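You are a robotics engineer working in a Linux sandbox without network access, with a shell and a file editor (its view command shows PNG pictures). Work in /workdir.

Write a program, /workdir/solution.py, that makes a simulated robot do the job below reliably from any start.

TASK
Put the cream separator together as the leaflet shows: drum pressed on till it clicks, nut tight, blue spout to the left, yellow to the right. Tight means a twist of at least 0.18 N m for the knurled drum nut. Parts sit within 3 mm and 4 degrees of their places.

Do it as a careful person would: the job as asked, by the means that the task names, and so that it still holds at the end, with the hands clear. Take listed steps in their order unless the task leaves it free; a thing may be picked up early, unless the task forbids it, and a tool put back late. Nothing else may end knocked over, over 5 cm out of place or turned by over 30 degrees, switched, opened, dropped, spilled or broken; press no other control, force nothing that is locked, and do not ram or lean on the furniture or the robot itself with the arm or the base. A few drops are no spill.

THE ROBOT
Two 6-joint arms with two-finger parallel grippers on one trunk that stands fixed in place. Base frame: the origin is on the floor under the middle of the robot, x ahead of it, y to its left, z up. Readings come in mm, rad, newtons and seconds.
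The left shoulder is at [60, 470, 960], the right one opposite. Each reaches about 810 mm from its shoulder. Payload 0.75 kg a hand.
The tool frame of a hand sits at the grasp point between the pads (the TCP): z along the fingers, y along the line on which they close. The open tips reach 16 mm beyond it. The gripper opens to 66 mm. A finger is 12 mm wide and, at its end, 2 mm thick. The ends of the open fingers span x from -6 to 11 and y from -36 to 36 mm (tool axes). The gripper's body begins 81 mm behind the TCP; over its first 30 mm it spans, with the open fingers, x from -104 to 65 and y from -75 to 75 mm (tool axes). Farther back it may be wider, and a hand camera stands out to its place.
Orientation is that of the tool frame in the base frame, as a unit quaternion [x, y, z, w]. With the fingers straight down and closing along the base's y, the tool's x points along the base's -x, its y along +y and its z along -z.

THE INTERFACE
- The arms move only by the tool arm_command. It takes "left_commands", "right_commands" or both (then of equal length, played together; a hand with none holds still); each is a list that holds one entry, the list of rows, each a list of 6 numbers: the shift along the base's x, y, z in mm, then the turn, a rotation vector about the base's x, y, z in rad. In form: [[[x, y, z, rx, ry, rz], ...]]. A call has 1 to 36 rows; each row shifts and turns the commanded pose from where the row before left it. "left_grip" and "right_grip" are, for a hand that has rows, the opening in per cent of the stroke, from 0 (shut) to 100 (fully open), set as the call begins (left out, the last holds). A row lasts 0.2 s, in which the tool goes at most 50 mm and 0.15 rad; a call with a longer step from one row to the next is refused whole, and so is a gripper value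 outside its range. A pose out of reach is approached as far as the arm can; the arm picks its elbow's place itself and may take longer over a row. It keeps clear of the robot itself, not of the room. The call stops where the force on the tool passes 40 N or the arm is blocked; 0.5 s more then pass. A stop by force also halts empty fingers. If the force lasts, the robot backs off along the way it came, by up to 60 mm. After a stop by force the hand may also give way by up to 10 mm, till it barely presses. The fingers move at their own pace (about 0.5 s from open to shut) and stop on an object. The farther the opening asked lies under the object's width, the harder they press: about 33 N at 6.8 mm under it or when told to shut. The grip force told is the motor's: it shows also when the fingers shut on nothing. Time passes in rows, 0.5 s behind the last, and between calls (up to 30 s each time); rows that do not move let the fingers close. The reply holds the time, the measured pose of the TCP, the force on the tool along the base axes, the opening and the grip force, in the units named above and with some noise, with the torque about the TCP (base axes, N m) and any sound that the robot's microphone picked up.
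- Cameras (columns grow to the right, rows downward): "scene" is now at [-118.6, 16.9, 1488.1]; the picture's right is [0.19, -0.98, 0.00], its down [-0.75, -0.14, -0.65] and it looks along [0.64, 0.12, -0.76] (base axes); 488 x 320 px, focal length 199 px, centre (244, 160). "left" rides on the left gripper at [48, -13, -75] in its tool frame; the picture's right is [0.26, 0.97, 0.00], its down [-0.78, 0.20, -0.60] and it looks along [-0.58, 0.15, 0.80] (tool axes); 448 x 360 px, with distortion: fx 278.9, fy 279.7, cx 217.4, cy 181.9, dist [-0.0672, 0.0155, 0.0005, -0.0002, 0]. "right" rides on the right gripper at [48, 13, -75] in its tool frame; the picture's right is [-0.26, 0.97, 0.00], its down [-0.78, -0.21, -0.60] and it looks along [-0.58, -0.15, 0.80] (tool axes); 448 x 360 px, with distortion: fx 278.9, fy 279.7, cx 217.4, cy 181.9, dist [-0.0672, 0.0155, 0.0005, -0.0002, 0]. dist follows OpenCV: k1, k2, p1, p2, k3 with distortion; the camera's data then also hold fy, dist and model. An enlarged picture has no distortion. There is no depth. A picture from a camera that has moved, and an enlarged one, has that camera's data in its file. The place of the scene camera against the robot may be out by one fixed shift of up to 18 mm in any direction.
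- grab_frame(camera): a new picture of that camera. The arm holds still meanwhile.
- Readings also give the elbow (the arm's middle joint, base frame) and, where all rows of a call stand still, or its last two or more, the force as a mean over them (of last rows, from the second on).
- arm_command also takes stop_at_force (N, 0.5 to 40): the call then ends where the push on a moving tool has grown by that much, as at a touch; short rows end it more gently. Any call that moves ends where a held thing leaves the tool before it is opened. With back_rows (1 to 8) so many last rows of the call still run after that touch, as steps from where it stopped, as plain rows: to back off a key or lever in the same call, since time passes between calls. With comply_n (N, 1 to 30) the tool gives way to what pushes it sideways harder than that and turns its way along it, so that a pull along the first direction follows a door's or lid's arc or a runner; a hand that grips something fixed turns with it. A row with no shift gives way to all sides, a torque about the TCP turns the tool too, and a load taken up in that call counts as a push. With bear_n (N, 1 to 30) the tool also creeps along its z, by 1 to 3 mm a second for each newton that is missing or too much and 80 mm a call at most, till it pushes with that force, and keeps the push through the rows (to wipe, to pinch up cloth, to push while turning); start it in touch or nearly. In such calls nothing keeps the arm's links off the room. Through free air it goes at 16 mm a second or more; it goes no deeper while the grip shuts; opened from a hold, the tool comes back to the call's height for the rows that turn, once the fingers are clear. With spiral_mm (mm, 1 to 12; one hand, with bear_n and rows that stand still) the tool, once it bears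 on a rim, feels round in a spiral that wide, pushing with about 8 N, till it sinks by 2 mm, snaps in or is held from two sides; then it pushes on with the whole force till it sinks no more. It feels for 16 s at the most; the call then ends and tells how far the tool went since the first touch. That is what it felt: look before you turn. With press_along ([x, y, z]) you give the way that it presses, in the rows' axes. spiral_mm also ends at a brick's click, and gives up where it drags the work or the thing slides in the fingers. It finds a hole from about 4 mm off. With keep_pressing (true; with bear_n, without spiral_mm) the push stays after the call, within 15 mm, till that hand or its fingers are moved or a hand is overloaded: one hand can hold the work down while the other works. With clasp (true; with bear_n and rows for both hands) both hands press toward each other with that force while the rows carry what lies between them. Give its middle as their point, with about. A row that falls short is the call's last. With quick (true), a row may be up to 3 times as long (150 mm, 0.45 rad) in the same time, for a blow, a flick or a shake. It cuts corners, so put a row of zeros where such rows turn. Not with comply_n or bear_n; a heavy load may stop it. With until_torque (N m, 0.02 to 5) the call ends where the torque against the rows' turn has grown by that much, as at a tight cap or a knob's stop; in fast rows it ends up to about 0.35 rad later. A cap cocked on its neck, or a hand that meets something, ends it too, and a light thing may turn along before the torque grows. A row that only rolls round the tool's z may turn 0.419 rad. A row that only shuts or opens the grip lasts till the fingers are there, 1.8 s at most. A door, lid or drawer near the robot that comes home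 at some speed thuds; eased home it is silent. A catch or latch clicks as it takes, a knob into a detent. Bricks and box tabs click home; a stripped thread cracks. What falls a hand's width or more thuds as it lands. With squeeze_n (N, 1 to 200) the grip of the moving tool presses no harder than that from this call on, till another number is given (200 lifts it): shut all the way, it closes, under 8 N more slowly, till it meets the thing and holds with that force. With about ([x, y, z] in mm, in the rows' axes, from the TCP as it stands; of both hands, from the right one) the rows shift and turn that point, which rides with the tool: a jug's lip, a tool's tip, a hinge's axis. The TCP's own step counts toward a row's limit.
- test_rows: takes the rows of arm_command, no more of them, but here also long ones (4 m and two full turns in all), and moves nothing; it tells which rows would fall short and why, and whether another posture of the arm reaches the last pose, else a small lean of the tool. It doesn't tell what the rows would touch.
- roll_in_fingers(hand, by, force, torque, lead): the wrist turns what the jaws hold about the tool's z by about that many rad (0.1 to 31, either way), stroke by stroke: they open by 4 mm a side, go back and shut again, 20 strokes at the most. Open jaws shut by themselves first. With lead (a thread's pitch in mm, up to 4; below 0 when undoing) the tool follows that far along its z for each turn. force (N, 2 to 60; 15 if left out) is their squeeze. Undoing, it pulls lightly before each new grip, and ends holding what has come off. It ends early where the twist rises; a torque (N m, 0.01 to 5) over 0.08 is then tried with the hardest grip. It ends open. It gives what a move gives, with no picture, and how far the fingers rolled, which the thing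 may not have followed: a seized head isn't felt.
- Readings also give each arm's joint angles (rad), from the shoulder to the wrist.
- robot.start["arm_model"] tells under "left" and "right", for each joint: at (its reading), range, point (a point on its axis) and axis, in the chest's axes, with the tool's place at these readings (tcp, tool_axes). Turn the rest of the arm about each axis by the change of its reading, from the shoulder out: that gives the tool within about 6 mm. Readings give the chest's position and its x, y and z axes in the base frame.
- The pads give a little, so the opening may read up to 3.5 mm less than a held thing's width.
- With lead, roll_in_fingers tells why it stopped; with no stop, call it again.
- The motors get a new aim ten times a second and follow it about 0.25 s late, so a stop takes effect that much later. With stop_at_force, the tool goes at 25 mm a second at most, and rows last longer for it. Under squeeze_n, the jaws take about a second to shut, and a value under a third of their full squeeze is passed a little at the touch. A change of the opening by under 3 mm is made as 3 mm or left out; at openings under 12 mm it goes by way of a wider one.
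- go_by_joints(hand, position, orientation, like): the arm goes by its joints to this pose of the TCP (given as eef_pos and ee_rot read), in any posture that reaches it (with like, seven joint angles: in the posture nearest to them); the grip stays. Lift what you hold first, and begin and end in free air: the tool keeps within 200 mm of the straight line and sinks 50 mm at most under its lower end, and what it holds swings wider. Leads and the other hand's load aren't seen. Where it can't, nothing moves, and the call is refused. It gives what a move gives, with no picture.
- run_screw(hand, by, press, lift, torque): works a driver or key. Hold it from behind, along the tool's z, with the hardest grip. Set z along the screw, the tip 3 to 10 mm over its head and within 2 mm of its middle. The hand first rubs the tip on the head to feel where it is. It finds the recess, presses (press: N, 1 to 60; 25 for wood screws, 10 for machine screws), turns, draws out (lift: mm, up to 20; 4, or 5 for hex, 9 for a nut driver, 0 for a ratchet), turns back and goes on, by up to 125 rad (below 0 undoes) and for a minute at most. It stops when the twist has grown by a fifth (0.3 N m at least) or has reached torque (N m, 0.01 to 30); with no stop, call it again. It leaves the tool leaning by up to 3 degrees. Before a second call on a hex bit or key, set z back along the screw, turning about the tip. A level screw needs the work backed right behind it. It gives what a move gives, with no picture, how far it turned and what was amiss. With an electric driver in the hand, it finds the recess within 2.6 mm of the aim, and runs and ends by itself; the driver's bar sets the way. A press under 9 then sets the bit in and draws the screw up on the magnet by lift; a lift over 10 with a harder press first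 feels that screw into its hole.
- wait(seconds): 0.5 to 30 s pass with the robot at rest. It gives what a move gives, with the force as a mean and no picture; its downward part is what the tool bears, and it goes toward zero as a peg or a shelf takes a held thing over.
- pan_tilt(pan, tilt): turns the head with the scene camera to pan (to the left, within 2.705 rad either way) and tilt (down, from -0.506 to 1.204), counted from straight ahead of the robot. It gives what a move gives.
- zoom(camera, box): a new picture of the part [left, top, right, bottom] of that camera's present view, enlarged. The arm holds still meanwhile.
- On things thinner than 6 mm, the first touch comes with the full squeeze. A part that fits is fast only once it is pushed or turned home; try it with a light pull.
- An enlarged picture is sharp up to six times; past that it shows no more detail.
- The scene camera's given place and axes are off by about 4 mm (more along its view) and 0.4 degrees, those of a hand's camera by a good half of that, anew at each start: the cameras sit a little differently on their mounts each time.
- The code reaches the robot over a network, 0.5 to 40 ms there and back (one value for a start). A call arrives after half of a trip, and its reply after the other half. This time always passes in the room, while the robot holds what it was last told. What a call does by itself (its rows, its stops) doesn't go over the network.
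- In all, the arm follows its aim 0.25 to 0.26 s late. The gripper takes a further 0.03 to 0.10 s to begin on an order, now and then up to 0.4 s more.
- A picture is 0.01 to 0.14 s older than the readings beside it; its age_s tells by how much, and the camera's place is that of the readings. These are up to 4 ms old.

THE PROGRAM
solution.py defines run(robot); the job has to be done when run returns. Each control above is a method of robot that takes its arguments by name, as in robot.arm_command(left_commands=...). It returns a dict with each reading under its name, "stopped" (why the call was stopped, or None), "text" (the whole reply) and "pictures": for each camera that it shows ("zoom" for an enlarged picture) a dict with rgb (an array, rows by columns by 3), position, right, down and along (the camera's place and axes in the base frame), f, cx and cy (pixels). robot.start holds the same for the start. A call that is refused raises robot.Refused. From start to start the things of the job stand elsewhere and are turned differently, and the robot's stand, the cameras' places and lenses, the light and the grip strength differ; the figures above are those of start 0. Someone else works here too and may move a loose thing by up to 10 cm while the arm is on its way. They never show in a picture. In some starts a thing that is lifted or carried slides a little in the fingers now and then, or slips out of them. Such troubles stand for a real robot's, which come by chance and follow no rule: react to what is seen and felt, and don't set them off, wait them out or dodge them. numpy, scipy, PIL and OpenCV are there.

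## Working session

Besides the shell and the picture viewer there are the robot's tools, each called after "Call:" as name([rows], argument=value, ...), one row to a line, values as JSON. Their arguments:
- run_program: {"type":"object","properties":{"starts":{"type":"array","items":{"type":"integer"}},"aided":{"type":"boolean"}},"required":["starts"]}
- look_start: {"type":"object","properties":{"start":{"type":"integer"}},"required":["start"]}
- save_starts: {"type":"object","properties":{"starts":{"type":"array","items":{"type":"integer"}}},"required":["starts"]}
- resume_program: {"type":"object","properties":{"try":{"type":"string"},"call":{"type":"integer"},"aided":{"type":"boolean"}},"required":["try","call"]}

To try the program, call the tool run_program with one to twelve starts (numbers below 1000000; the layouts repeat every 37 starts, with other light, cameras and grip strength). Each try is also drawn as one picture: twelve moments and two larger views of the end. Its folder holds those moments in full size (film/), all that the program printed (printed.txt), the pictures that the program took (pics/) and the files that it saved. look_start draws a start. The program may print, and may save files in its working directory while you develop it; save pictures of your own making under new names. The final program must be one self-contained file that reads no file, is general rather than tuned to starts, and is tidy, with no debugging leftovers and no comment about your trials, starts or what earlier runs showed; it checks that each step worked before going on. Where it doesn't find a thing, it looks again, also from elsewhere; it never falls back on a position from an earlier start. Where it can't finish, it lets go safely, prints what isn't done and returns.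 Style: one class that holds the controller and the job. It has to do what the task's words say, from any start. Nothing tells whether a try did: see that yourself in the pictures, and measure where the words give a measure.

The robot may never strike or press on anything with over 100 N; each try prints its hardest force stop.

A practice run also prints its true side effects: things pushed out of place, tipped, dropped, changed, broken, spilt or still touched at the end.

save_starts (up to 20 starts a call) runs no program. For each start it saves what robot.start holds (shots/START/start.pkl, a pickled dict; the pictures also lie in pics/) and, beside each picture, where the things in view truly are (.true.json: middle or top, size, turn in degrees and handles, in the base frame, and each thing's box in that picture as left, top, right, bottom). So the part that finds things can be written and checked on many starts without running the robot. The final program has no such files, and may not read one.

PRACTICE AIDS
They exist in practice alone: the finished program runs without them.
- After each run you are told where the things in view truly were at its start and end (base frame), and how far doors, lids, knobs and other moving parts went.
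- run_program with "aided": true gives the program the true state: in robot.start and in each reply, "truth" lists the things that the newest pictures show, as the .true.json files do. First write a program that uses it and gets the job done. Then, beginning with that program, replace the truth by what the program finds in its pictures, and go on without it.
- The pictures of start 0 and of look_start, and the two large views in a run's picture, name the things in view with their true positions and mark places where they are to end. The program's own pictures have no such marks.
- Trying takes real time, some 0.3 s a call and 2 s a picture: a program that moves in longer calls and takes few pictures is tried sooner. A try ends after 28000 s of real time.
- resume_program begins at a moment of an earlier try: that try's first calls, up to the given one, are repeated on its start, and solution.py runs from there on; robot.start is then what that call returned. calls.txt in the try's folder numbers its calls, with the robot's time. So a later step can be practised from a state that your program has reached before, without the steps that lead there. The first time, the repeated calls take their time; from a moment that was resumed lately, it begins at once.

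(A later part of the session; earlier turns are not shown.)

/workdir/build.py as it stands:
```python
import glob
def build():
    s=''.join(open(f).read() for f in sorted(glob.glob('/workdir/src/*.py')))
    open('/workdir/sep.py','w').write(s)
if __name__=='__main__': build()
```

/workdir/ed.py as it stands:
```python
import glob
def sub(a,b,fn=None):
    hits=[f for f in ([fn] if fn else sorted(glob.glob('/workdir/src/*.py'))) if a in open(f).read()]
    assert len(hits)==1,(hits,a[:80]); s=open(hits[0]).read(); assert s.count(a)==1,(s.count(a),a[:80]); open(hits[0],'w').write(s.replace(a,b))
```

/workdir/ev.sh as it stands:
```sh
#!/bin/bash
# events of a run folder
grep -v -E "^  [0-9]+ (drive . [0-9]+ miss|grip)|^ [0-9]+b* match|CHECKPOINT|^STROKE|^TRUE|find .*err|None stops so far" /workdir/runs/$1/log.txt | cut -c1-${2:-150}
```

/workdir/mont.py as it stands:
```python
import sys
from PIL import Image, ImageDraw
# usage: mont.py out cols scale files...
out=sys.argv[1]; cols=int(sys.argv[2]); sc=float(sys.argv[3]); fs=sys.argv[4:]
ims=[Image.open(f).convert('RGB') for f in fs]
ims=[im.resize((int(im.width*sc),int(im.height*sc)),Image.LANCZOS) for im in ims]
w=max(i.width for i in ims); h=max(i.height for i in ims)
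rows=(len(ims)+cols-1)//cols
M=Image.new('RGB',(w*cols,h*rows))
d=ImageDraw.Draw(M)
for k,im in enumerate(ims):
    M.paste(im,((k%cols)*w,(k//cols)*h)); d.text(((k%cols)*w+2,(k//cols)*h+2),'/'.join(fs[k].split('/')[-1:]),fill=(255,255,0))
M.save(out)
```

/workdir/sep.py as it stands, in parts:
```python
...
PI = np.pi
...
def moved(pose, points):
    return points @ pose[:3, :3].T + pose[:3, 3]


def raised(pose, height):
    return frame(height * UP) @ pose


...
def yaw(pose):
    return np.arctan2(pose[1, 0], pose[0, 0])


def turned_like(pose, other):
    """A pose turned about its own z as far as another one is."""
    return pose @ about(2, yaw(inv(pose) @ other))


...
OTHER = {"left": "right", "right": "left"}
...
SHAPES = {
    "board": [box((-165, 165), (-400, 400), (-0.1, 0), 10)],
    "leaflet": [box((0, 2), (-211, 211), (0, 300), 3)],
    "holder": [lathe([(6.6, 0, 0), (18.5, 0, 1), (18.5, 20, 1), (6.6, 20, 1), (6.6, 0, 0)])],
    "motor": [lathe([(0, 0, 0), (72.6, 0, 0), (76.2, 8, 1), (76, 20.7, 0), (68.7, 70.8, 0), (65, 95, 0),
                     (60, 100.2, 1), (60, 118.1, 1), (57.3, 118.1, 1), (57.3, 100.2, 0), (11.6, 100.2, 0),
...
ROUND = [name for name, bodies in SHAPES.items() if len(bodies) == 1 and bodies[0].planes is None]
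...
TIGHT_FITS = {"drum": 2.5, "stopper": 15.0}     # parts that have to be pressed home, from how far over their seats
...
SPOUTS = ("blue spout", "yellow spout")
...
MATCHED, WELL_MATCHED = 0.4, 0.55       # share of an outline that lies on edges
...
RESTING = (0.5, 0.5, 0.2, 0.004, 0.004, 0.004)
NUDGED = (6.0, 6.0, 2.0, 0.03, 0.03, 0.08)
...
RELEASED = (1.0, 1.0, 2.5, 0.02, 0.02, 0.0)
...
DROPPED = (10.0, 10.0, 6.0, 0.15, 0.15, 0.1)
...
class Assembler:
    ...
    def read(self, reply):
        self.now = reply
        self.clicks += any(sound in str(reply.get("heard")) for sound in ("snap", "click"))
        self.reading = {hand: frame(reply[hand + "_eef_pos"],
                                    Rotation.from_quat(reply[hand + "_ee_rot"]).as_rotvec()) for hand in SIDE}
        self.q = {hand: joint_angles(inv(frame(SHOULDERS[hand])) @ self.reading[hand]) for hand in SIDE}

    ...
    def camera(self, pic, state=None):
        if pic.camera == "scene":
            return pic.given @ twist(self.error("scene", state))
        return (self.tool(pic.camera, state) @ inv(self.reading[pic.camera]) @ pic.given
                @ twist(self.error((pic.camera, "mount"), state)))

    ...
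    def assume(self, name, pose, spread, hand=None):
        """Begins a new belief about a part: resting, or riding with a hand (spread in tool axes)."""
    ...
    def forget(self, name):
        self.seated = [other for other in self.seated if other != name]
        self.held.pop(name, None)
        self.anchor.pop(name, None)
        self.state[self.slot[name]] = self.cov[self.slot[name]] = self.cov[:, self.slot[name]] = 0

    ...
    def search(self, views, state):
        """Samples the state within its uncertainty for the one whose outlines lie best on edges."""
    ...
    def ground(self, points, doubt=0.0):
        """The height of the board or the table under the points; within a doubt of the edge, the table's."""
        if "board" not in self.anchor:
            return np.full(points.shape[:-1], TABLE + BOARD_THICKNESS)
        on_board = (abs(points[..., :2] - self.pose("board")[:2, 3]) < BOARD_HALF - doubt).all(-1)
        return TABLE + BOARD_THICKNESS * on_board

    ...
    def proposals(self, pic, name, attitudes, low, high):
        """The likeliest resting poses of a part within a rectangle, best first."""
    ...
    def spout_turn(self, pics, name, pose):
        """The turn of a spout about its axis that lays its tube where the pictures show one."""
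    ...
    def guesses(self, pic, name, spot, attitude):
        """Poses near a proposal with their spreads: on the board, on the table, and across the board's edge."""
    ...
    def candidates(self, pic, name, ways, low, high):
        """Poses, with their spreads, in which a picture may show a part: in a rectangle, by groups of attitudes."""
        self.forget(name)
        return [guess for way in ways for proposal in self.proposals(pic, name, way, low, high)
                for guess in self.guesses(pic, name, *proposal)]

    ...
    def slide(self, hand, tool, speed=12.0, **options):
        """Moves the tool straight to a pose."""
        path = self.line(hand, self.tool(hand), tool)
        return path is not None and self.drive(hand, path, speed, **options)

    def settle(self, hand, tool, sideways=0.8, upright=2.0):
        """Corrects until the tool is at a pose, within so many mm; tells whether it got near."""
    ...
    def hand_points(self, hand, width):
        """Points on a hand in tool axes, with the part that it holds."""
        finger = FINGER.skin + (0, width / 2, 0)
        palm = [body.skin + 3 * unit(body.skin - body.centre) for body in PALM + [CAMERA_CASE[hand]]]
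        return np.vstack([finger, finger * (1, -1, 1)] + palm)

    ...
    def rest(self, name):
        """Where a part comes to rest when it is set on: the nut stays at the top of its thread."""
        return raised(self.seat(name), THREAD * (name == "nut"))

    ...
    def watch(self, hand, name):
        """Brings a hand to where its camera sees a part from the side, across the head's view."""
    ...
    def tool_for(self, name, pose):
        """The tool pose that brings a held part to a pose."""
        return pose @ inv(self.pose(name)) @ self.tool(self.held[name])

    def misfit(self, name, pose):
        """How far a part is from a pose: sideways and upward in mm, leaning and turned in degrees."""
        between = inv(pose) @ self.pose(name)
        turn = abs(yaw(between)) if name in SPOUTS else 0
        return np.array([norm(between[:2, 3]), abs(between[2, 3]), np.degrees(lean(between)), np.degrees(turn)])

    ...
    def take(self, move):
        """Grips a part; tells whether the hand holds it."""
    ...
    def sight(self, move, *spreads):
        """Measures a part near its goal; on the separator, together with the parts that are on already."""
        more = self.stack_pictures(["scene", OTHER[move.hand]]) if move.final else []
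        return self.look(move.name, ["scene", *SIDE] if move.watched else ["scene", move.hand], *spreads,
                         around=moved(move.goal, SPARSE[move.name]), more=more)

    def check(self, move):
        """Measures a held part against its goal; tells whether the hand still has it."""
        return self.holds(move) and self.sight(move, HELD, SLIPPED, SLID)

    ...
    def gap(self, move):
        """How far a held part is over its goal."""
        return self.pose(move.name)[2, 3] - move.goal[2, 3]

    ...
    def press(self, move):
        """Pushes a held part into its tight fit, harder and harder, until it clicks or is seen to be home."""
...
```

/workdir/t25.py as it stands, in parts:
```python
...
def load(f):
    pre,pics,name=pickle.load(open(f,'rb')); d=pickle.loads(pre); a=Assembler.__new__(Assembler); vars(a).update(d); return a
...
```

```bash
cd /workdir; cat > t58.py <<'E'
import glob,re
for f in sorted(glob.glob('runs/04[0-6]_*/log.txt')):
    L=open(f).read().split('\n')
    for i,l in enumerate(L):
        if l.startswith('TRANSFER stopper'):
            j=max(k for k in range(i) if L[k].startswith('PLAN stopper') and 'None' not in L[k])
            if 'final True' in L[j]: continue
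            seg=L[j:i]
            g=[k for k,x in enumerate(seg) if re.search(r'grip . [1-9]',x)]
            if not g: continue
            ms=[x for x in seg[:g[-1]] if 'match stopper' in x]; ds=[x for x in seg[:g[-1]] if 'drive' in x]
            if not ms: continue
            m=re.search(r'\(([^)]*)\) err(.*)',ms[-1]); tt=re.search(r'tilt (\d+)',L[i+1])
            if not m: continue
            before=int(m.group(2).split('tt')[1])
            if before<30: print(f[5:17],L[j][13:35],l[17:22],'|',m.group(1)[-32:],m.group(2),'| after',tt and tt.group(1),re.search(r'miss.*?F \[[^]]*\]',ds[-1]).group(0)[5:])
E
python t58.py
```

```text
040_start43/ left w12 tilt 50->50 f True  |  61.3 2.0 tilt 0.0 -0.3 yaw 79.8 [-1.   0.1  2.1] tt1 | after 0 [-0.5 0.5 1.8|0.1 -0.1 -0.2] F [-4  2  8]
040_start44/ left w12 tilt 40->40 f True  | 3.1 -0.1 tilt 0.3 -0.7 yaw 119.9 [-0.2  0.5 -0.1] tt1 | after 0 [-1.2 1.4 -1.0|0.6 0.4 0.3] F [-3  2  7]
040_start45/ left w12 tilt 25->25 f True  | 179.9 -0.4 tilt 0.5 0.5 yaw 40.2 [ 0.   0.4 -0.3] tt0 | after 0 [-3.8 0.1 -0.4|-0.4 0.5 0.2] F [-2  1  6]
041_start50/ left w44 tilt 30->30 f True  | 0.9 -0.3 tilt -0.3 -0.3 yaw -0.2 [-0.   0.6 -0.2] tt1 | after 0 [-1.5 -0.0 -0.1|0.1 -0.2 -0.3] F [0 0 5]
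041_start52/ left w12 tilt 45->45 f True  | 58.7 0.0 tilt 1.0 -2.0 yaw 140.5 [-0.1 -0.5  0.1] tt2 | after 0 [-1.3 -0.8 7.2|-0.3 -0.4 -0.3] F [-5  7 12]
041_start65/ left w44 tilt 40->40 f True  | -27.5 0.1 tilt 0.6 -1.0 yaw 40.1 [-0.3 -0.4  0.2] tt1 | after 0 [0.5 1.1 0.5|0.3 0.4 0.2] F [0 4 6]
043_start102 left w44 tilt 45->45 f True  | 84.0 -0.9 tilt 0.2 -0.6 yaw 40.2 [-0.3  0.4 -0.8] tt0 | after 0 [0.9 2.7 -0.6|0.3 0.1 0.0] F [0 3 5]
043_start104 left w44 tilt 55->55 f True  | 38.1 -0.5 tilt 1.1 0.4 yaw 139.7 [-0.8  1.5 -0.4] tt2 | after 0 [-3.7 -0.5 -0.4|-0.2 1.1 -0.3] F [-1 -1  7]
043_start70/ left w44 tilt 50->50 f True  | 91.0 -0.2 tilt 0.1 -0.1 yaw 40.1 [-1.2 -0.1 -0.1] tt0 | after 0 [1.2 -1.1 -0.3|-0.1 -0.0 0.2] F [ 2 -5  7]
043_start75/ left w9 tilt 32->68 fi True  | 271.9 0.5 tilt -0.0 0.0 yaw 39.9 [-0.9  0.9  0.6] tt0 | after 0 [-2.0 1.2 0.5|-0.2 0.1 -0.1] F [-2  4 10]
043_start79/ left w44 tilt 65->65 f True  | 0.9 -0.6 tilt 1.0 -0.2 yaw 120.1 [ 0.2  1.7 -0.5] tt1 | after 0 [-1.2 0.3 -0.2|0.2 0.5 -0.0] F [-2  1  6]
044_start108 right w12 tilt 45->45  True  | 29.0 0.0 tilt 0.4 -0.3 yaw 120.0 [-0.9 -0.3  0.1] tt1 | after 0 [-0.8 0.6 -0.1|0.2 0.5 0.0] F [-2  0  7]
044_start88/ left w44 tilt 50->50 f True  | -56.8 0.0 tilt 0.7 -0.4 yaw 60.5 [-0.5 -0.2  0.1] tt1 | after 0 [1.4 2.0 0.0|0.4 0.3 0.6] F [0 4 6]
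044_start90/ right w12 tilt 65->65  True  | -62.5 -0.3 tilt 0.6 0.1 yaw 99.5 [-0.2 -0.4 -0.2] tt1 | after 0 [-0.9 -2.2 -0.5|-0.1 0.5 -0.3] F [-5 -4  8]
044_start96/ left w12 tilt 60->60 f True  | 11.8 0.7 tilt -0.5 -0.1 yaw 59.6 [-0.1  0.7  0.8] tt0 | after 0 [0.7 1.6 0.9|-0.2 -0.2 -0.0] F [2 1 7]
045_start74/ left w44 tilt 50->50 f True  |  58.9 0.0 tilt 1.1 0.2 yaw 139.7 [-2.1 -0.9  0.1] tt1 | after 0 [-3.2 0.3 -0.1|0.2 0.8 0.2] F [-1  1  7]
045_start81/ left w12 tilt 45->45 f True  | 52.6 0.1 tilt -0.1 -0.1 yaw 99.9 [0.  0.5 0.2] tt0 | after 0 [-2.3 2.2 0.1|-0.0 -0.3 -0.1] F [-7  4  7]
045_start82/ left w12 tilt 25->25 f True  | 82.7 0.2 tilt -0.3 -0.5 yaw 39.9 [0.1 0.2 0.3] tt1 | after 0 [0.4 1.6 0.0|0.4 -0.2 -0.0] F [1 0 6]
045_start87/ left w44 tilt 30->30 f True  | 91.0 -0.2 tilt 0.2 -0.2 yaw -0.3 [-0.5 -0.2 -0.1] tt0 | after 0 [-1.5 0.5 -0.3|0.1 0.2 -0.3] F [-1  1  6]
045_start88/ left w44 tilt 50->50 f True  | 79.5 -0.6 tilt 0.7 -1.1 yaw 22.7 [-0.  -0.4 -0.5] tt1 | after 0 [0.9 -0.4 0.3|0.2 0.2 0.2] F [-1  3  6]
045_start89/ left w12 tilt 45->45 f True  | 79.5 0.1 tilt 0.2 -0.2 yaw 120.2 [-0.5  0.3  0.2] tt1 | after 0 [0.1 -0.1 0.6|-0.1 -0.0 0.2] F [ 0 -3  6]
046_start107 left w44 tilt 50->50 f False | 244.7 2.0 tilt 0.5 0.8 yaw 159.5 [-0.8  0.5  2.1] tt2 | after 93 [-2.3 2.6 2.3|-0.5 0.3 -0.6] F [-6  4  9]
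046_start112 left w9 tilt 30->75 fi False | 270.7 18.4 tilt 0.8 0.2 yaw -0.8 [-0.4 -0.1  2.5] tt0 | after 80 [0.9 -0.9 1.1|-0.5 -0.2 -0.2] F [0 2 4]
046_start112 left w9 tilt 30->75 fi True  |  275.4 0.8 tilt 0.6 0.2 yaw 39.8 [0.1 0.6 0.9] tt0 | after 0 [-1.7 2.6 0.4|-0.3 0.6 0.1] F [-5  3 10]
046_start116 left w44 tilt 65->65 f True  | 300.9 0.8 tilt 1.1 0.2 yaw 160.1 [-0.4  0.1  0.9] tt1 | after 0 [-1.8 1.1 0.7|0.1 0.6 -0.1] F [-3  3  8]
046_start117 left w12 tilt 50->50 f True  | 41.8 0.4 tilt -0.2 -0.4 yaw -0.1 [-1.3  0.5  0.5] tt1 | after 0 [0.5 0.3 0.3|0.4 -0.3 -0.2] F [ 3 -2  7]
046_start118 left w12 tilt 45->45 f True  | .1 -0.2 tilt -0.2 -0.5 yaw 100.0 [-0.2  0.6 -0.1] tt1 | after 0 [0.7 1.3 -0.2|0.5 -0.2 0.0] F [ 0 -1  6]
046_start127 right w12 tilt 65->65  True  | 0.1 -0.5 tilt -0.5 -0.1 yaw 98.6 [-0.4 -0.1 -0.4] tt1 | after 0 [1.7 -0.1 0.2|-0.0 -0.1 0.1] F [ 1 -1  5]
046_start131 left w12 tilt 25->25 f True  | 153.1 0.2 tilt 0.6 0.0 yaw 160.0 [-0.6  1.1  0.3] tt1 | after 0 [-1.2 0.4 0.1|0.2 0.4 0.0] F [0 0 8]
```

```bash
cd /workdir; ./ev.sh 046_start112 220 | grep -n -B3 -A8 -i "stopped\|stopper" | head -90
```

```text
1- 10 find leaflet 5.2 1s (198.0 -286.3 -7.0 tilt 29.4 -6.9 yaw -13.7) 
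2:PLAN stopper None
3:PLAN stopper left w9 tilt 30->75 final False cost 23.7 5.4s
4:   !66 arm_command stopped in row 6 (left hand): the force on the tool passed its limit at 40 N (the readings are from after the stop); the commanded pose is now the measured one stopped in row 6 (left hand): the force o
5-  66 drive l 3 FAILED miss [2.0 1.2 18.2|-0.7 -0.0 -0.3] F [-3  2  3] w8.6 {'push': 4, 'learn': False}
6:   !70 arm_command stopped in row 6 (left hand): the force on the tool passed its limit at 40 N (the readings are from after the stop); the commanded pose is now the measured one stopped in row 6 (left hand): the force o
7-  70 drive l 3 FAILED miss [2.4 0.7 18.3|-0.1 0.7 -0.8] F [-1  1  1] w8.6 {'push': 9, 'learn': False}
8- 73 LOWER False
9- 76 PUT_BACK None
10:TRANSFER stopper False 
11: 88 ASTRAY ['stopper'] []
12: 96 ASTRAY ['stopper'] []
13-PLAN drum right w14 tilt 7->8 final True cost 0.1 0.0s
14-   !138 arm_command None heard: snap
15- 138 PRESS True
16-TRANSFER drum True [0.1  0.15 0.57 0.  ]
17-PLAN cone right w22 tilt 7->8 final True cost 0.3 0.1s
18-TRANSFER cone True [0.61 0.11 0.46 0.  ]
19-PLAN cover right w35 tilt 7->8 final True cost 0.4 0.1s
20-TRANSFER cover True [0.43 0.48 0.15 0.  ]
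--
24- 348 BEAR_DOWN None
25- 566 BEAR_DOWN None
26- 616 BEAR_DOWN None
27: 728 ASTRAY ['stopper'] [('sto', np.float64(0.21), 42), ('sto', np.float64(0.17), 24)]
28: 734 ASTRAY ['float', 'stopper'] [('flo', np.float64(0.29), 75), ('sto', np.float64(0.14), 42), ('sto', np.float64(0.18), 24)]
29-HEADING 0.1
30:PLAN stopper None
31:PLAN stopper left w9 tilt 30->75 final False cost 24.1 6.3s
32:TRANSFER stopper True 
33-PLAN blue spout right w3 tilt 0->0 final True cost 0.6 0.1s
34-TRANSFER blue spout True [0.91 0.06 0.75 0.08]
35-PLAN yellow spout right w50 tilt 7->8 final True cost 0.5 0.1s
36-TRANSFER yellow spout True [0.28 0.22 0.47 0.45]
37-PLAN chamber right w3 tilt 8->8 final True cost 0.1 0.1s
38-TRANSFER chamber True [0.36 0.61 0.55 0.  ]
39-PLAN float left w43 tilt 53->52 final True cost 5.9 0.1s
40-TRANSFER float True [1.15 0.18 0.45 0.  ]
--
48-TRANSFER bowl True [1.1  0.02 0.45 0.  ]
49-PLAN bowl right w4 tilt 22->23 final True cost 0.5 0.1s
50-TRANSFER bowl True [0.76 0.32 0.58 0.  ]
51:PLAN stopper right w12 tilt 45->45 final True cost 1.2 0.3s
52- 1237 PRESS True
53:TRANSFER stopper True [0.59 0.22 0.24 0.  ]
54-INSPECT []
55-EST blu[-0.4 -0.4]179.7 yel[-1.  -0.4]0.3 cha[-1.7  0.3] flo[-0.7 -1.2] bow[-1.4 -0. ] sto[-1.5 -0.1]90.2
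56-TRU blu[0. 0.]180/886 yel[-1.  0.]0/912 cha[-2.  1.]-111/943 flo[-1. -1.]30/949 bow[-2.  0.]124/1000 sto[-3.  0.]90/1018 motor [517.0, -128.0] -90.0
57-END calls 1270 real 3113s sim 1433s cpu 133s {'zoom': (448, 192), 'grab_frame': (94, 44), 'arm_command': (710, 2609), 'wait': (17, 24), 'pan_tilt': (1, 1)}
```

```bash
cd /workdir; sed -n '/CHECKPOINT sto/,/PLAN drum/p' runs/046_start112/log.txt | head -60 | sed -E 's/(boa|hol|cov|dru|bow|cha|yel|blu|flo|mot|nut)[0-9]+,?//g' | cut -c1-180; python mont.py v/a.png 3 0.7 runs/046_start112/ov/006[5-9]*.jpg runs/046_start112/ov/0064*.jpg; cat runs/046_start112/printed.txt | tail -5
```

```text
CHECKPOINT sto30 call 31
  32 grip l 26 -> 26.1 f0.0
  33 drive l 3 miss [1.7 2.6 0.9|-0.1 -0.1 0.3] F [-4  6  1] w26.1 
 0034 match stopper q0.68/0.64 L:sto68/106,sto64/38 (28.5 127.1 5.8 tilt -52.7 -35.2 yaw 40.1) err[-0.   0.1 -0.6] tt80
  35 drive l 4 miss [-0.1 0.5 1.3|-0.2 -0.6 0.1] F [-6  7  2] w26.1 
 0036 match stopper q0.68/0.69 L:sto68/99,sto69/27 (28.4 126.9 5.7 tilt -52.7 -35.3 yaw 39.9) err[-0.  -0.2 -0.7] tt80
  37 drive l 3 miss [-0.3 0.5 1.4|-0.1 -0.0 0.0] F [-6  7  1] w26.1 
 0038 match stopper q0.67/0.65 L:sto67/109,sto65/27 (28.4 126.9 5.6 tilt -52.6 -35.3 yaw 39.3) err[-0.  -0.2 -0.7] tt80
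  40 grip l 0 -> 8.6 f33.3
  41 drive l 4 miss [0.3 0.7 -3.4|0.2 0.1 0.3] F [-1  1 -4] w8.6 
 0042 match stopper q0.43 L:sto43/83 (24.9 127.9 33.7 tilt -51.8 -36.5 yaw 39.4) err[-2.1 -1.1  2.6] tt95
 0042b match stopper q0.47 L:sto47/81 (24.6 128.4 34.5 tilt -51.0 -37.8 yaw 43.0) err[-1.9 -1.6  1.8] tt95
 0042bb match stopper q0.47 L:sto47/82 (24.6 128.7 34.8 tilt -50.6 -38.5 yaw 46.4) err[-1.6 -1.7  1.4] tt95
  43 drive l 26 miss [2.5 -2.2 0.0|-0.7 -0.4 0.2] F [-4  2  2] w8.6 
  44 drive r 3 miss [-1.0 0.3 0.8|0.2 -0.4 -0.2] F [-5 -4  0] w66.0 
  45 drive l 1 miss [0.2 -1.0 -1.1|-0.5 0.1 0.1] F [ 6 -4 -4] w8.6 
 0048 match stopper q0.18/0.07 S:sto6/50,sto3/42 L:sto34/79 R:sto12/98,sto9/82 (-168.2 269.3 12.1 tilt 0.1 0.2 yaw 0.3) err[0.9 0.4 2.2] tt17
 0048b match stopper q0.41/0.30 S:sto50/37,sto24/42 L:sto61/76 R:sto22/96,sto34/82 (-155.8 276.4 11.9 tilt -13.9 -7.9 yaw -2.5) err[ 0.7  0.3 -0. ] tt17
 0048bb match stopper q0.59/0.67 S:sto72/35,sto57/42 L:sto38/76 R:sto70/109,sto72/82 (-155.9 277.2 14.8 tilt -14.8 -8.9 yaw -8.9) err[-0.2  0.1  2.6] tt17
  49 drive l 4 miss [1.6 0.8 3.6|-0.5 -0.6 0.3] F [1 0 2] w8.6 
  50 drive l 1 miss [2.1 0.6 3.8|-0.4 -0.2 0.3] F [-7  4  7] w8.6 
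  51 drive l 1 miss [2.3 0.8 3.9|-0.4 0.0 0.0] F [-5  4  9] w8.6 
  52 drive l 1 miss [2.7 0.7 4.0|-0.6 0.0 0.4] F [ 2  0 10] w8.6 
  53 drive l 1 miss [2.7 0.6 4.0|-0.6 0.0 0.2] F [ 3  0 10] w8.6 
  54 drive l 1 miss [2.7 0.3 3.8|-0.4 -0.1 0.3] F [ 5 -1 11] w8.6 
 0057 match stopper q0.58/0.67 S:sto67/51,sto54/42 L:sto36/76 R:sto69/110,sto74/78 (-165.0 269.7 18.0 tilt 0.0 0.4 yaw 0.3) err[0.  0.  3.1] tt1
  58 drive l 1 miss [2.8 -0.1 3.9|-0.5 0.0 0.3] F [ 5  1 12] w8.6 
  59 drive l 1 miss [2.7 0.0 3.8|-0.5 -0.1 0.3] F [ 6  1 14] w8.6 
  60 drive l 1 miss [2.5 -0.0 3.6|-0.3 -0.3 0.2] F [ 2  0 16] w8.6 
  61 drive l 1 miss [2.1 -0.5 3.2|-0.2 -0.4 0.3] F [ 6  0 15] w8.6 
  62 drive l 1 miss [2.1 -0.4 3.2|-0.3 -0.4 0.2] F [ 2  1 15] w8.6 
 0065 match stopper q0.56/0.71 S:sto64/52,sto60/42 L:sto34/76 R:sto66/113,sto77/82 (-165.1 269.5 17.1 tilt -0.4 0.3 yaw 0.3) err[-0.5 -0.3  2.2] tt1
   !66 arm_command stopped in row 6 (left hand): the force on the tool passed its limit at 40 N (the readings are from after the stop); the commanded pose is now the measured one s
  66 drive l 3 FAILED miss [2.0 1.2 18.2|-0.7 -0.0 -0.3] F [-3  2  3] w8.6 {'push': 4, 'learn': False}
 0069 match stopper q0.56/0.73 S:sto65/52,sto66/42 L:sto29/76 R:sto70/107,sto77/78 (-165.8 270.4 18.1 tilt 0.0 0.6 yaw -0.3) err[-0.8 -0.   2.2] tt1
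   !70 arm_command stopped in row 6 (left hand): the force on the tool passed its limit at 40 N (the readings are from after the stop); the commanded pose is now the measured one s
  70 drive l 3 FAILED miss [2.4 0.7 18.3|-0.1 0.7 -0.8] F [-1  1  1] w8.6 {'push': 9, 'learn': False}
 0073 match stopper q0.55/0.71 S:sto64/54,sto61/42 L:sto28/76 R:sto69/109,sto77/78 (-166.1 270.7 18.4 tilt 0.8 0.2 yaw -0.8) err[-0.4 -0.1  2.5] tt0
 73 LOWER False
  74 drive l 44 miss [1.0 4.5 0.3|-0.1 -0.4 0.1] F [-6  9  3] w8.6 
  75 drive l 4 miss [-1.2 -0.8 4.6|-0.7 0.2 0.1] F [-6  9 14] w8.6 {'push': 3, 'learn': False}
  76 drive l 1 miss [0.9 -0.9 1.1|-0.5 -0.2 -0.2] F [0 2 4] w8.6 {'learn': False}
 76 PUT_BACK None
  78 grip l 26 -> 25.7 f0.0
  79 drive l 5 miss [-1.7 6.6 -14.2|0.8 0.6 0.0] F [ 6 -4 -8] w25.7 
 0082 match stopper q0.14/0.56 S:sto84/27 L:sto14/82,sto19/21 R: (26.5 125.6 11.2 tilt -52.7 -35.1 yaw 40.6) err[-1.9 -1.4  5.1] tt80
 0082b match stopper q0.34/0.55 S:sto82/28 L:sto34/82,sto19/21 R: (28.7 124.8 11.2 tilt -53.6 -34.6 yaw 43.7) err[-0.2 -1.8  4.2] tt80
TRANSFER stopper False 
TRUE stopper [-13.   97.  -36.1] yaw 40.0 tilt 80 foot [-15.  46.] motor [515.0, -125.0, 820.0] -90.0
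 88 ASTRAY ['stopper'] []
  89 drive l 28 miss [-1.6 1.7 1.1|0.7 0.1 0.2] F [3 1 2] w25.7 
  90 drive r 3 miss [0.9 -0.3 -2.8|0.3 -0.2 -0.2] F [ 3 -1  2] w66.0 
 96 ASTRAY ['stopper'] []
 96 find stopper 2.7 2s (26.3 130.5 5.9 tilt -48.6 -39.4 yaw 43.7) err[ 0.2  0.4 -0.5] tt80
PLAN drum right w14 tilt 7->8 final True cost 0.1 0.0s
CHECKPOINT sto741 call 742
  743 grip l 26 -> 25.7 f0.0
  744 drive l 3 miss [1.1 1.3 -2.0|0.0 -0.3 0.5] F [-4  6  2] w25.7 
 0745 match stopper q0.68/0.63 L:sto68/111,sto63/33 (25.8 131.5 5.6 tilt -48.3 -39.8 yaw 43.0) err[-0.1 -0.9 -0.8] tt80
  746 drive l 4 miss [1.2 0.8 0.0|-0.2 -0.3 0.4] F [-6  7  2] w25.7 
The separator is put together.Traceback (most recent call last):
  File "/workdir/mont.py", line 5, in <module>
    ims=[Image.open(f).convert('RGB') for f in fs]
         ~~~~~~~~~~^^^
    fp = builtins.open(filename, "rb")
FileNotFoundError: [Errno 2] No such file or directory: 'runs/046_start112/ov/0064*.jpg'
```

View /workdir/v/a.png

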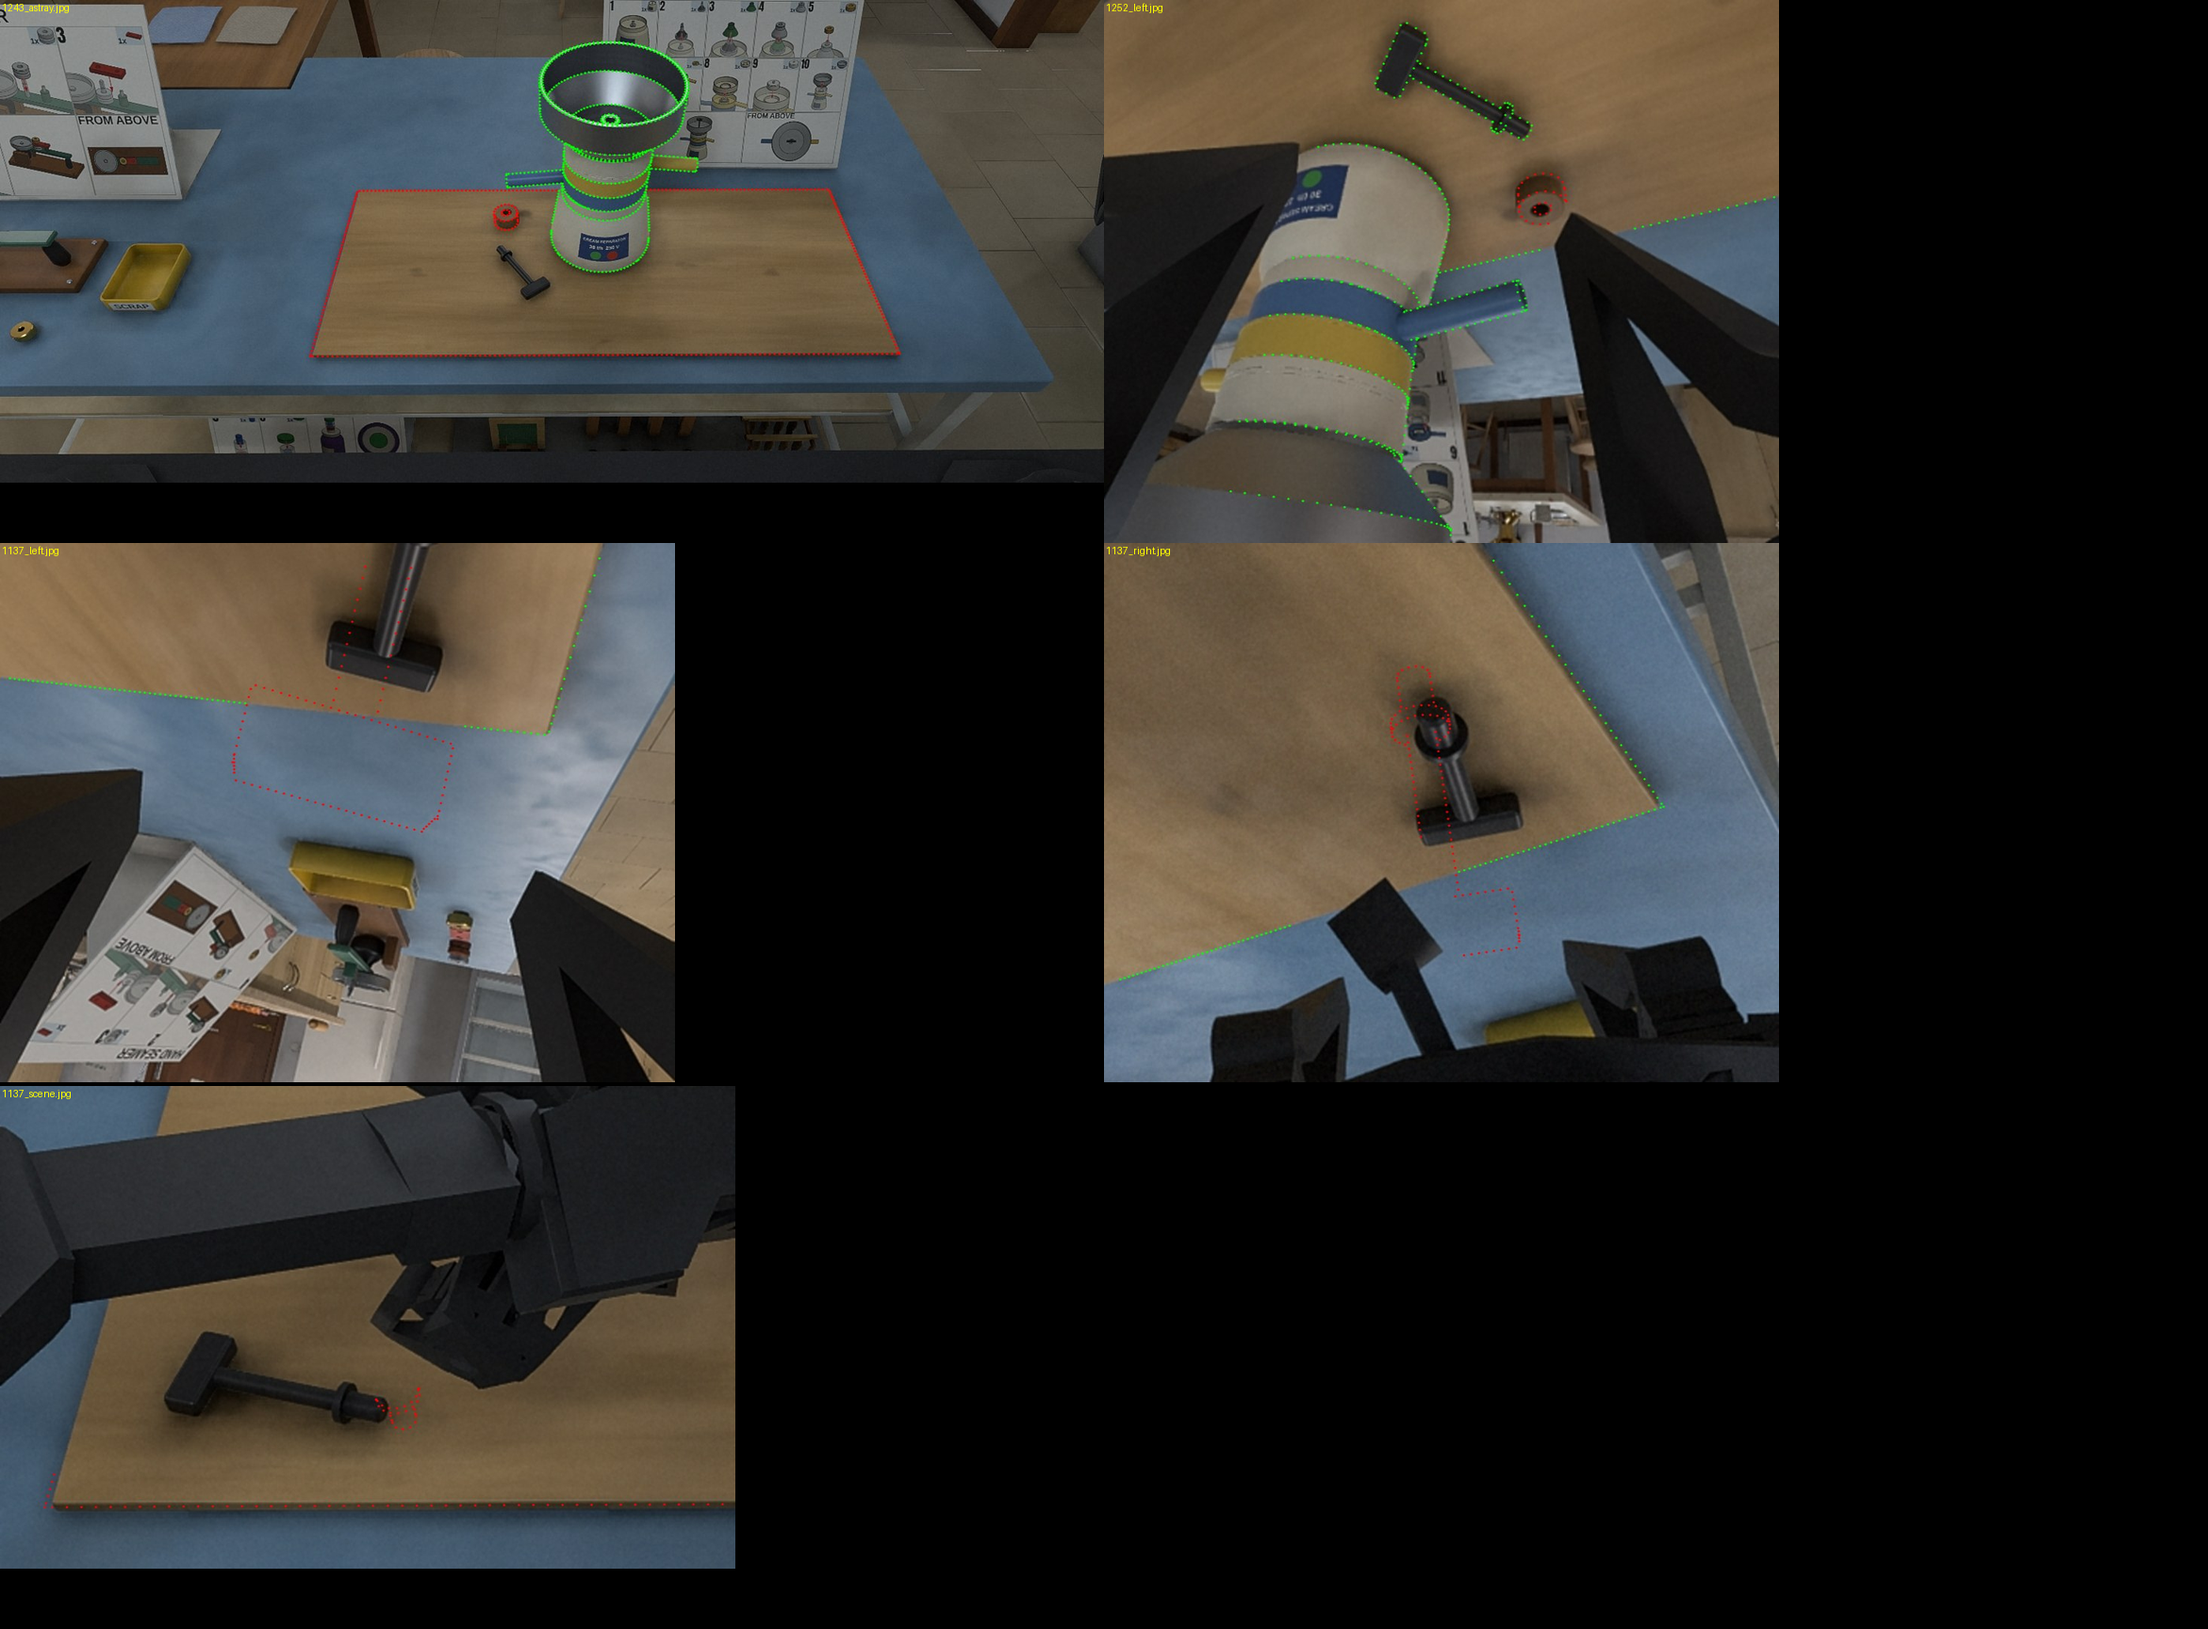

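```bash
cd /workdir; cat > t59.py <<'E'
import glob,pickle,numpy as np,sep
np.set_printoptions(precision=4,suppress=True,linewidth=200)
T=[]
for f in glob.glob('runs/04[56]_*/ck_*.pkl'):
    d=pickle.load(open(f,'rb'))[0]
    for h in d['trim']: T.append(d['trim'][h])
T=abs(np.array(T)); print(len(T)); print(np.percentile(T,[50,90,99,100],axis=0))
E
python t59.py; sed -n 1,148p src/a_head.py
```

```text
752
[[0.0022 0.0028 0.0052 0.0038 0.004  0.0034]
 [0.0051 0.0084 0.0148 0.0076 0.0118 0.0078]
 [0.0093 0.0168 0.0281 0.0133 0.0223 0.0181]
 [0.0123 0.039  0.0737 0.0193 0.0607 0.0238]]
"""Puts the cream separator together, guided by the head camera and both hand cameras.

Lengths are in mm, angles in rad, poses are 4 x 4 matrices. One filter holds everything that is
uncertain (camera errors, arm errors, the poses of the parts) and is fed by matching the outlines
of the parts' shapes against the edges in the pictures.
"""
import functools
import itertools
from types import SimpleNamespace as Record

import cv2
import numpy as np
from numpy.linalg import inv, norm
from scipy.spatial import ConvexHull, cKDTree
from scipy.spatial.transform import Rotation

PI = np.pi
UP = np.array([0.0, 0.0, 1.0])


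# ---------------------------------------------------------------- poses

def frame(shift=(0, 0, 0), turn=(0, 0, 0)):
    pose = np.eye(4)
    pose[:3, :3] = cv2.Rodrigues(np.array(turn, float))[0]
    pose[:3, 3] = shift
    return pose


def twist(step):
    return frame(step[:3], step[3:])


def untwist(pose):
    return np.r_[pose[:3, 3], Rotation.from_matrix(pose[:3, :3]).as_rotvec()]


def about(axis, angle):
    """Turns about a coordinate axis, for one angle or an array of them."""
    i, j = (axis + 1) % 3, (axis + 2) % 3
    pose = np.zeros(np.shape(angle) + (4, 4))
    pose[..., axis, axis] = pose[..., 3, 3] = 1
    pose[..., i, i] = pose[..., j, j] = np.cos(angle)
    pose[..., j, i] = np.sin(angle)
    pose[..., i, j] = -np.sin(angle)
    return pose


def moved(pose, points):
    return points @ pose[:3, :3].T + pose[:3, 3]


def raised(pose, height):
    return frame(height * UP) @ pose


def unit(vectors):
    return vectors / (norm(vectors, axis=-1, keepdims=True) + 1e-12)


def lean(pose):
    return np.arccos(np.clip(pose[2, 2], -1, 1))


def yaw(pose):
    return np.arctan2(pose[1, 0], pose[0, 0])


def turned_like(pose, other):
    """A pose turned about its own z as far as another one is."""
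    return pose @ about(2, yaw(inv(pose) @ other))


def tool_pointing(heading, tilt):
    """The tool turned to a heading and tilted outward from straight down, closing level."""
    return about(2, heading) @ about(1, PI - tilt)


# ---------------------------------------------------------------- the arms

SHOULDERS = {"left": (60, 470, 960), "right": (60, -470, 960)}
OTHER = {"left": "right", "right": "left"}
SIDE = {"left": 1, "right": -1}
UPPER_ARM, FOREARM, WRIST_TO_TCP, ELBOW_BEND = 305.9, 300.0, 199.7, 0.1964
FLANGE = frame((WRIST_TO_TCP, 0, 0), (0, PI / 2, 0))
JOINT_AXES = (2, 1, 1, 0, 1, 2)
JOINT_LOW = np.array([-2.0, -1.5, 0.42, -2.6, 0.2, -2.7])
JOINT_HIGH = np.array([2.0, 1.2, 2.8, 2.6, 2.1, 2.7])
JOINT_GIVE = np.array([2.8, 2.8, 2.8, 12, 10, 10]) / 1000      # rad per N m
JOINT_PLAY = np.array([4.3, 4, 7, 2.5, 2, 4.5]) / 1000         # rad that friction holds back
STROKE = 66.0
TRUNK_FRONT, TRUNK_TOP = 190.0, 850.0


def link_frames(q):
    """The frames of the six links in the shoulder's axes; the last is the tool's."""
    waist = about(2, q[0])
    upper = waist @ about(1, q[1] + ELBOW_BEND - PI / 2)
    fore = upper @ frame((UPPER_ARM, 0, 0), (0, q[2] - ELBOW_BEND, 0))
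    roll = fore @ frame((FOREARM, 0, 0), (q[3], 0, 0))
    pitch = roll @ about(1, q[4])
    return [waist, upper, fore, roll, pitch, pitch @ about(0, q[5]) @ FLANGE]


def joint_angles(tool):
    """Joint angles for tool poses in the shoulder's axes; out of reach gives a straight elbow."""
    wrist = tool[..., :3, 3] - WRIST_TO_TCP * tool[..., :3, 2]
    span = norm(wrist, axis=-1)
    rise = np.arcsin(wrist[..., 2] / span)
    waist = np.arctan2(wrist[..., 1], wrist[..., 0])
    inner, outer = (np.arccos(np.clip((a * a + span ** 2 - b * b) / (2 * a * span), -1, 1))
                    for a, b in ((UPPER_ARM, FOREARM), (FOREARM, UPPER_ARM)))
    rest = about(1, rise - outer) @ about(2, -waist) @ tool @ inv(FLANGE)
    return np.stack([waist, PI / 2 - ELBOW_BEND - rise - inner, inner + outer + ELBOW_BEND,
                     np.arctan2(rest[..., 1, 0], -rest[..., 2, 0]),
                     np.arccos(np.clip(rest[..., 0, 0], -1, 1)),
                     np.arctan2(rest[..., 0, 1], rest[..., 0, 2])], -1)


def joint_torques(links, point, force, first=6):
    """What a force (N) at a point does to the first so many joints, in N m."""
    axes = np.array([link[:3, k] for link, k in zip(links, JOINT_AXES)])
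    arms = point - np.array([link[:3, 3] for link in links])
    return (np.cross(arms, force) * axes).sum(1) * (np.arange(6) < first) / 1000


def weight_torques(links):
    masses = ((0.8, 1, (153, 0, 0)), (0.9, 2, (180, 0, 0)), (0.7, 5, (-8, 0, -115)))
    return sum(joint_torques(links, moved(links[k], np.array(centre)), -9.81 * mass * UP, k + 1)
               for mass, k, centre in masses)


def bearing(hand, pose):
    """The heading from a hand's shoulder to a pose."""
    return np.arctan2(*(pose[:2, 3] - SHOULDERS[hand][:2])[::-1])


def within_range(q, slack=0.0):
    return ((q > JOINT_LOW - slack) & (q < JOINT_HIGH + slack)).all(-1)


def strain(q):
    """How awkward postures are; infinite beyond the joints' ranges."""
    stretch = (q[..., 1] - 1.1) / 0.05, (0.95 - q[..., 2]) / 0.3, (0.56 - q[..., 2]) / 0.06, (0.6 - q[..., 4]) / 0.3
    cost = (np.maximum(0, stretch) ** 2).sum(0) + 0.5 * q[..., 3] ** 2 + 0.15 * q[..., 5] ** 2
    return np.where(within_range(q), cost, np.inf)
```

```bash
cd /workdir; cat > e54.py <<'E'
from ed import sub
sub('''        """Measures a part that has left the hand; one that got lost may have fallen on the separator."""
        if move.name in self.anchor and self.sight(move, RESTING, NUDGED):
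            return True
        if move.final:
            self.assume(move.name, self.rest(move.name), RELEASED)
            if self.sight(move, RESTING, NUDGED, DROPPED) > WELL_MATCHED:
                return True
''','''        """Measures a part that has left the hand; one that isn't seen where it was let go counts as lost."""
        if move.name in self.anchor and self.sight(move, RESTING, NUDGED):
            return True
''')
sub('''DROPPED = (10.0, 10.0, 6.0, 0.15, 0.15, 0.1)
''','')
# all pictures decide a spout's turn
sub('def guesses(self, pic, name, spot, attitude):','def guesses(self, pics, name, spot, attitude):')
sub('pose = pose @ self.spout_turn([pic], name, pose)','pose = pose @ self.spout_turn(pics, name, pose)')
sub('moved(level, SHAPES[name][0].centre) - self.camera(pic)[:3, 3], []','moved(level, SHAPES[name][0].centre) - self.camera(pics[0])[:3, 3], []')
sub('''    def candidates(self, pic, name, ways, low, high):
        """Poses, with their spreads, in which a picture may show a part: in a rectangle, by groups of attitudes."""
        self.forget(name)
        return [guess for way in ways for proposal in self.proposals(pic, name, way, low, high)
                for guess in self.guesses(pic, name, *proposal)]''','''    def candidates(self, pics, name, ways, low, high):
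        """Poses, with their spreads, in which pictures may show a part: in a rectangle, by groups of attitudes."""
        self.forget(name)
        return [guess for way in ways for proposal in self.proposals(pics[0], name, way, low, high)
                for guess in self.guesses(pics, name, *proposal)]''')
sub('self.candidates(pic, "motor"','self.candidates([pic], "motor"')
sub('self.candidates(pics[0], name, ways','self.candidates(pics, name, ways')
sub('''            if self.misfit(name, move.start)[0] > 9:
''','''            if (self.misfit(name, move.start)[[0, 3]] > (9, 12)).any():
''')
sub('''        turn = abs(yaw(between)) if name in SPOUTS else 0
''','''        turn = abs(yaw(between))
        if name not in SPOUTS:
            turn = min(turn, PI - turn) if name == "stopper" and name in self.seated else 0
''')
sub('''            if name not in SPOUTS:
                move.goal = turned_like(move.goal, move.start)
            self.watch(OTHER[move.hand], name)
            done = self.take(move) and self.check(move) and self.finish(move)''','''            if name in ROUND:
                move.goal = turned_like(move.goal, move.start)
            self.watch(OTHER[move.hand], name)
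            done = self.take(move) and self.check(move) and self.ease(move) and self.finish(move)''')
sub('''    def finish(self, move):
        """Presses a lowered part home if it fits tightly, takes the push off and centres it and those under it."""
        home = move.name not in TIGHT_FITS or self.press(move)
        self.slide(move.hand, self.tool_for(move.name, raised(move.goal, self.gap(move))), learn=False)
''','''    def ease(self, move):
        """Puts a held part in line with its goal, without pushing it down."""
        return self.slide(move.hand, self.tool_for(move.name, raised(move.goal, self.gap(move))), learn=False)

    def finish(self, move):
        """Presses a lowered part home if it fits tightly, takes the push off and centres it and those under it."""
        home = move.name not in TIGHT_FITS or self.press(move)
        self.ease(move)
''')
sub('''            self.settle(move.hand, self.tool_for(move.name, raised(move.goal, height)), near, 2.5)
''','''            hand = moved(self.tool_for(move.name, move.goal), self.hand_points(move.hand, move.kind.width))
            if (hand[:, 2] < self.ground(hand) - 3).any():
                return False
            self.settle(move.hand, self.tool_for(move.name, raised(move.goal, height)), near, 2.5)
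''')
sub('''            self.trim[hand] += 0.3 * np.clip(fine[-1] - self.q[hand], -0.012, 0.012)
''','''            lesson = 0.3 * np.clip(fine[-1] - self.q[hand], -0.012, 0.012)
            self.trim[hand] = np.clip(self.trim[hand] + lesson, -0.03, 0.03)
''')
E
PYTHONPATH=. python e54.py; python build.py; cat full.py; grep -n "WELL_MATCHED" sep.py | head
```

```text
import sys; sys.path.insert(0,'/workdir')
from dev import *
def run(robot): guarded(start(robot),lambda a:a.run())
480:MATCHED, WELL_MATCHED = 0.4, 0.55       # share of an outline that lies on edges
1309:                spread, spin = spreads[0] if best.qualities[0] > WELL_MATCHED else spread, 0.02
1319:            if min(best.qualities) > (WELL_MATCHED if spread is spreads[0] else MATCHED) and best.merit > WELL_MATCHED:
```

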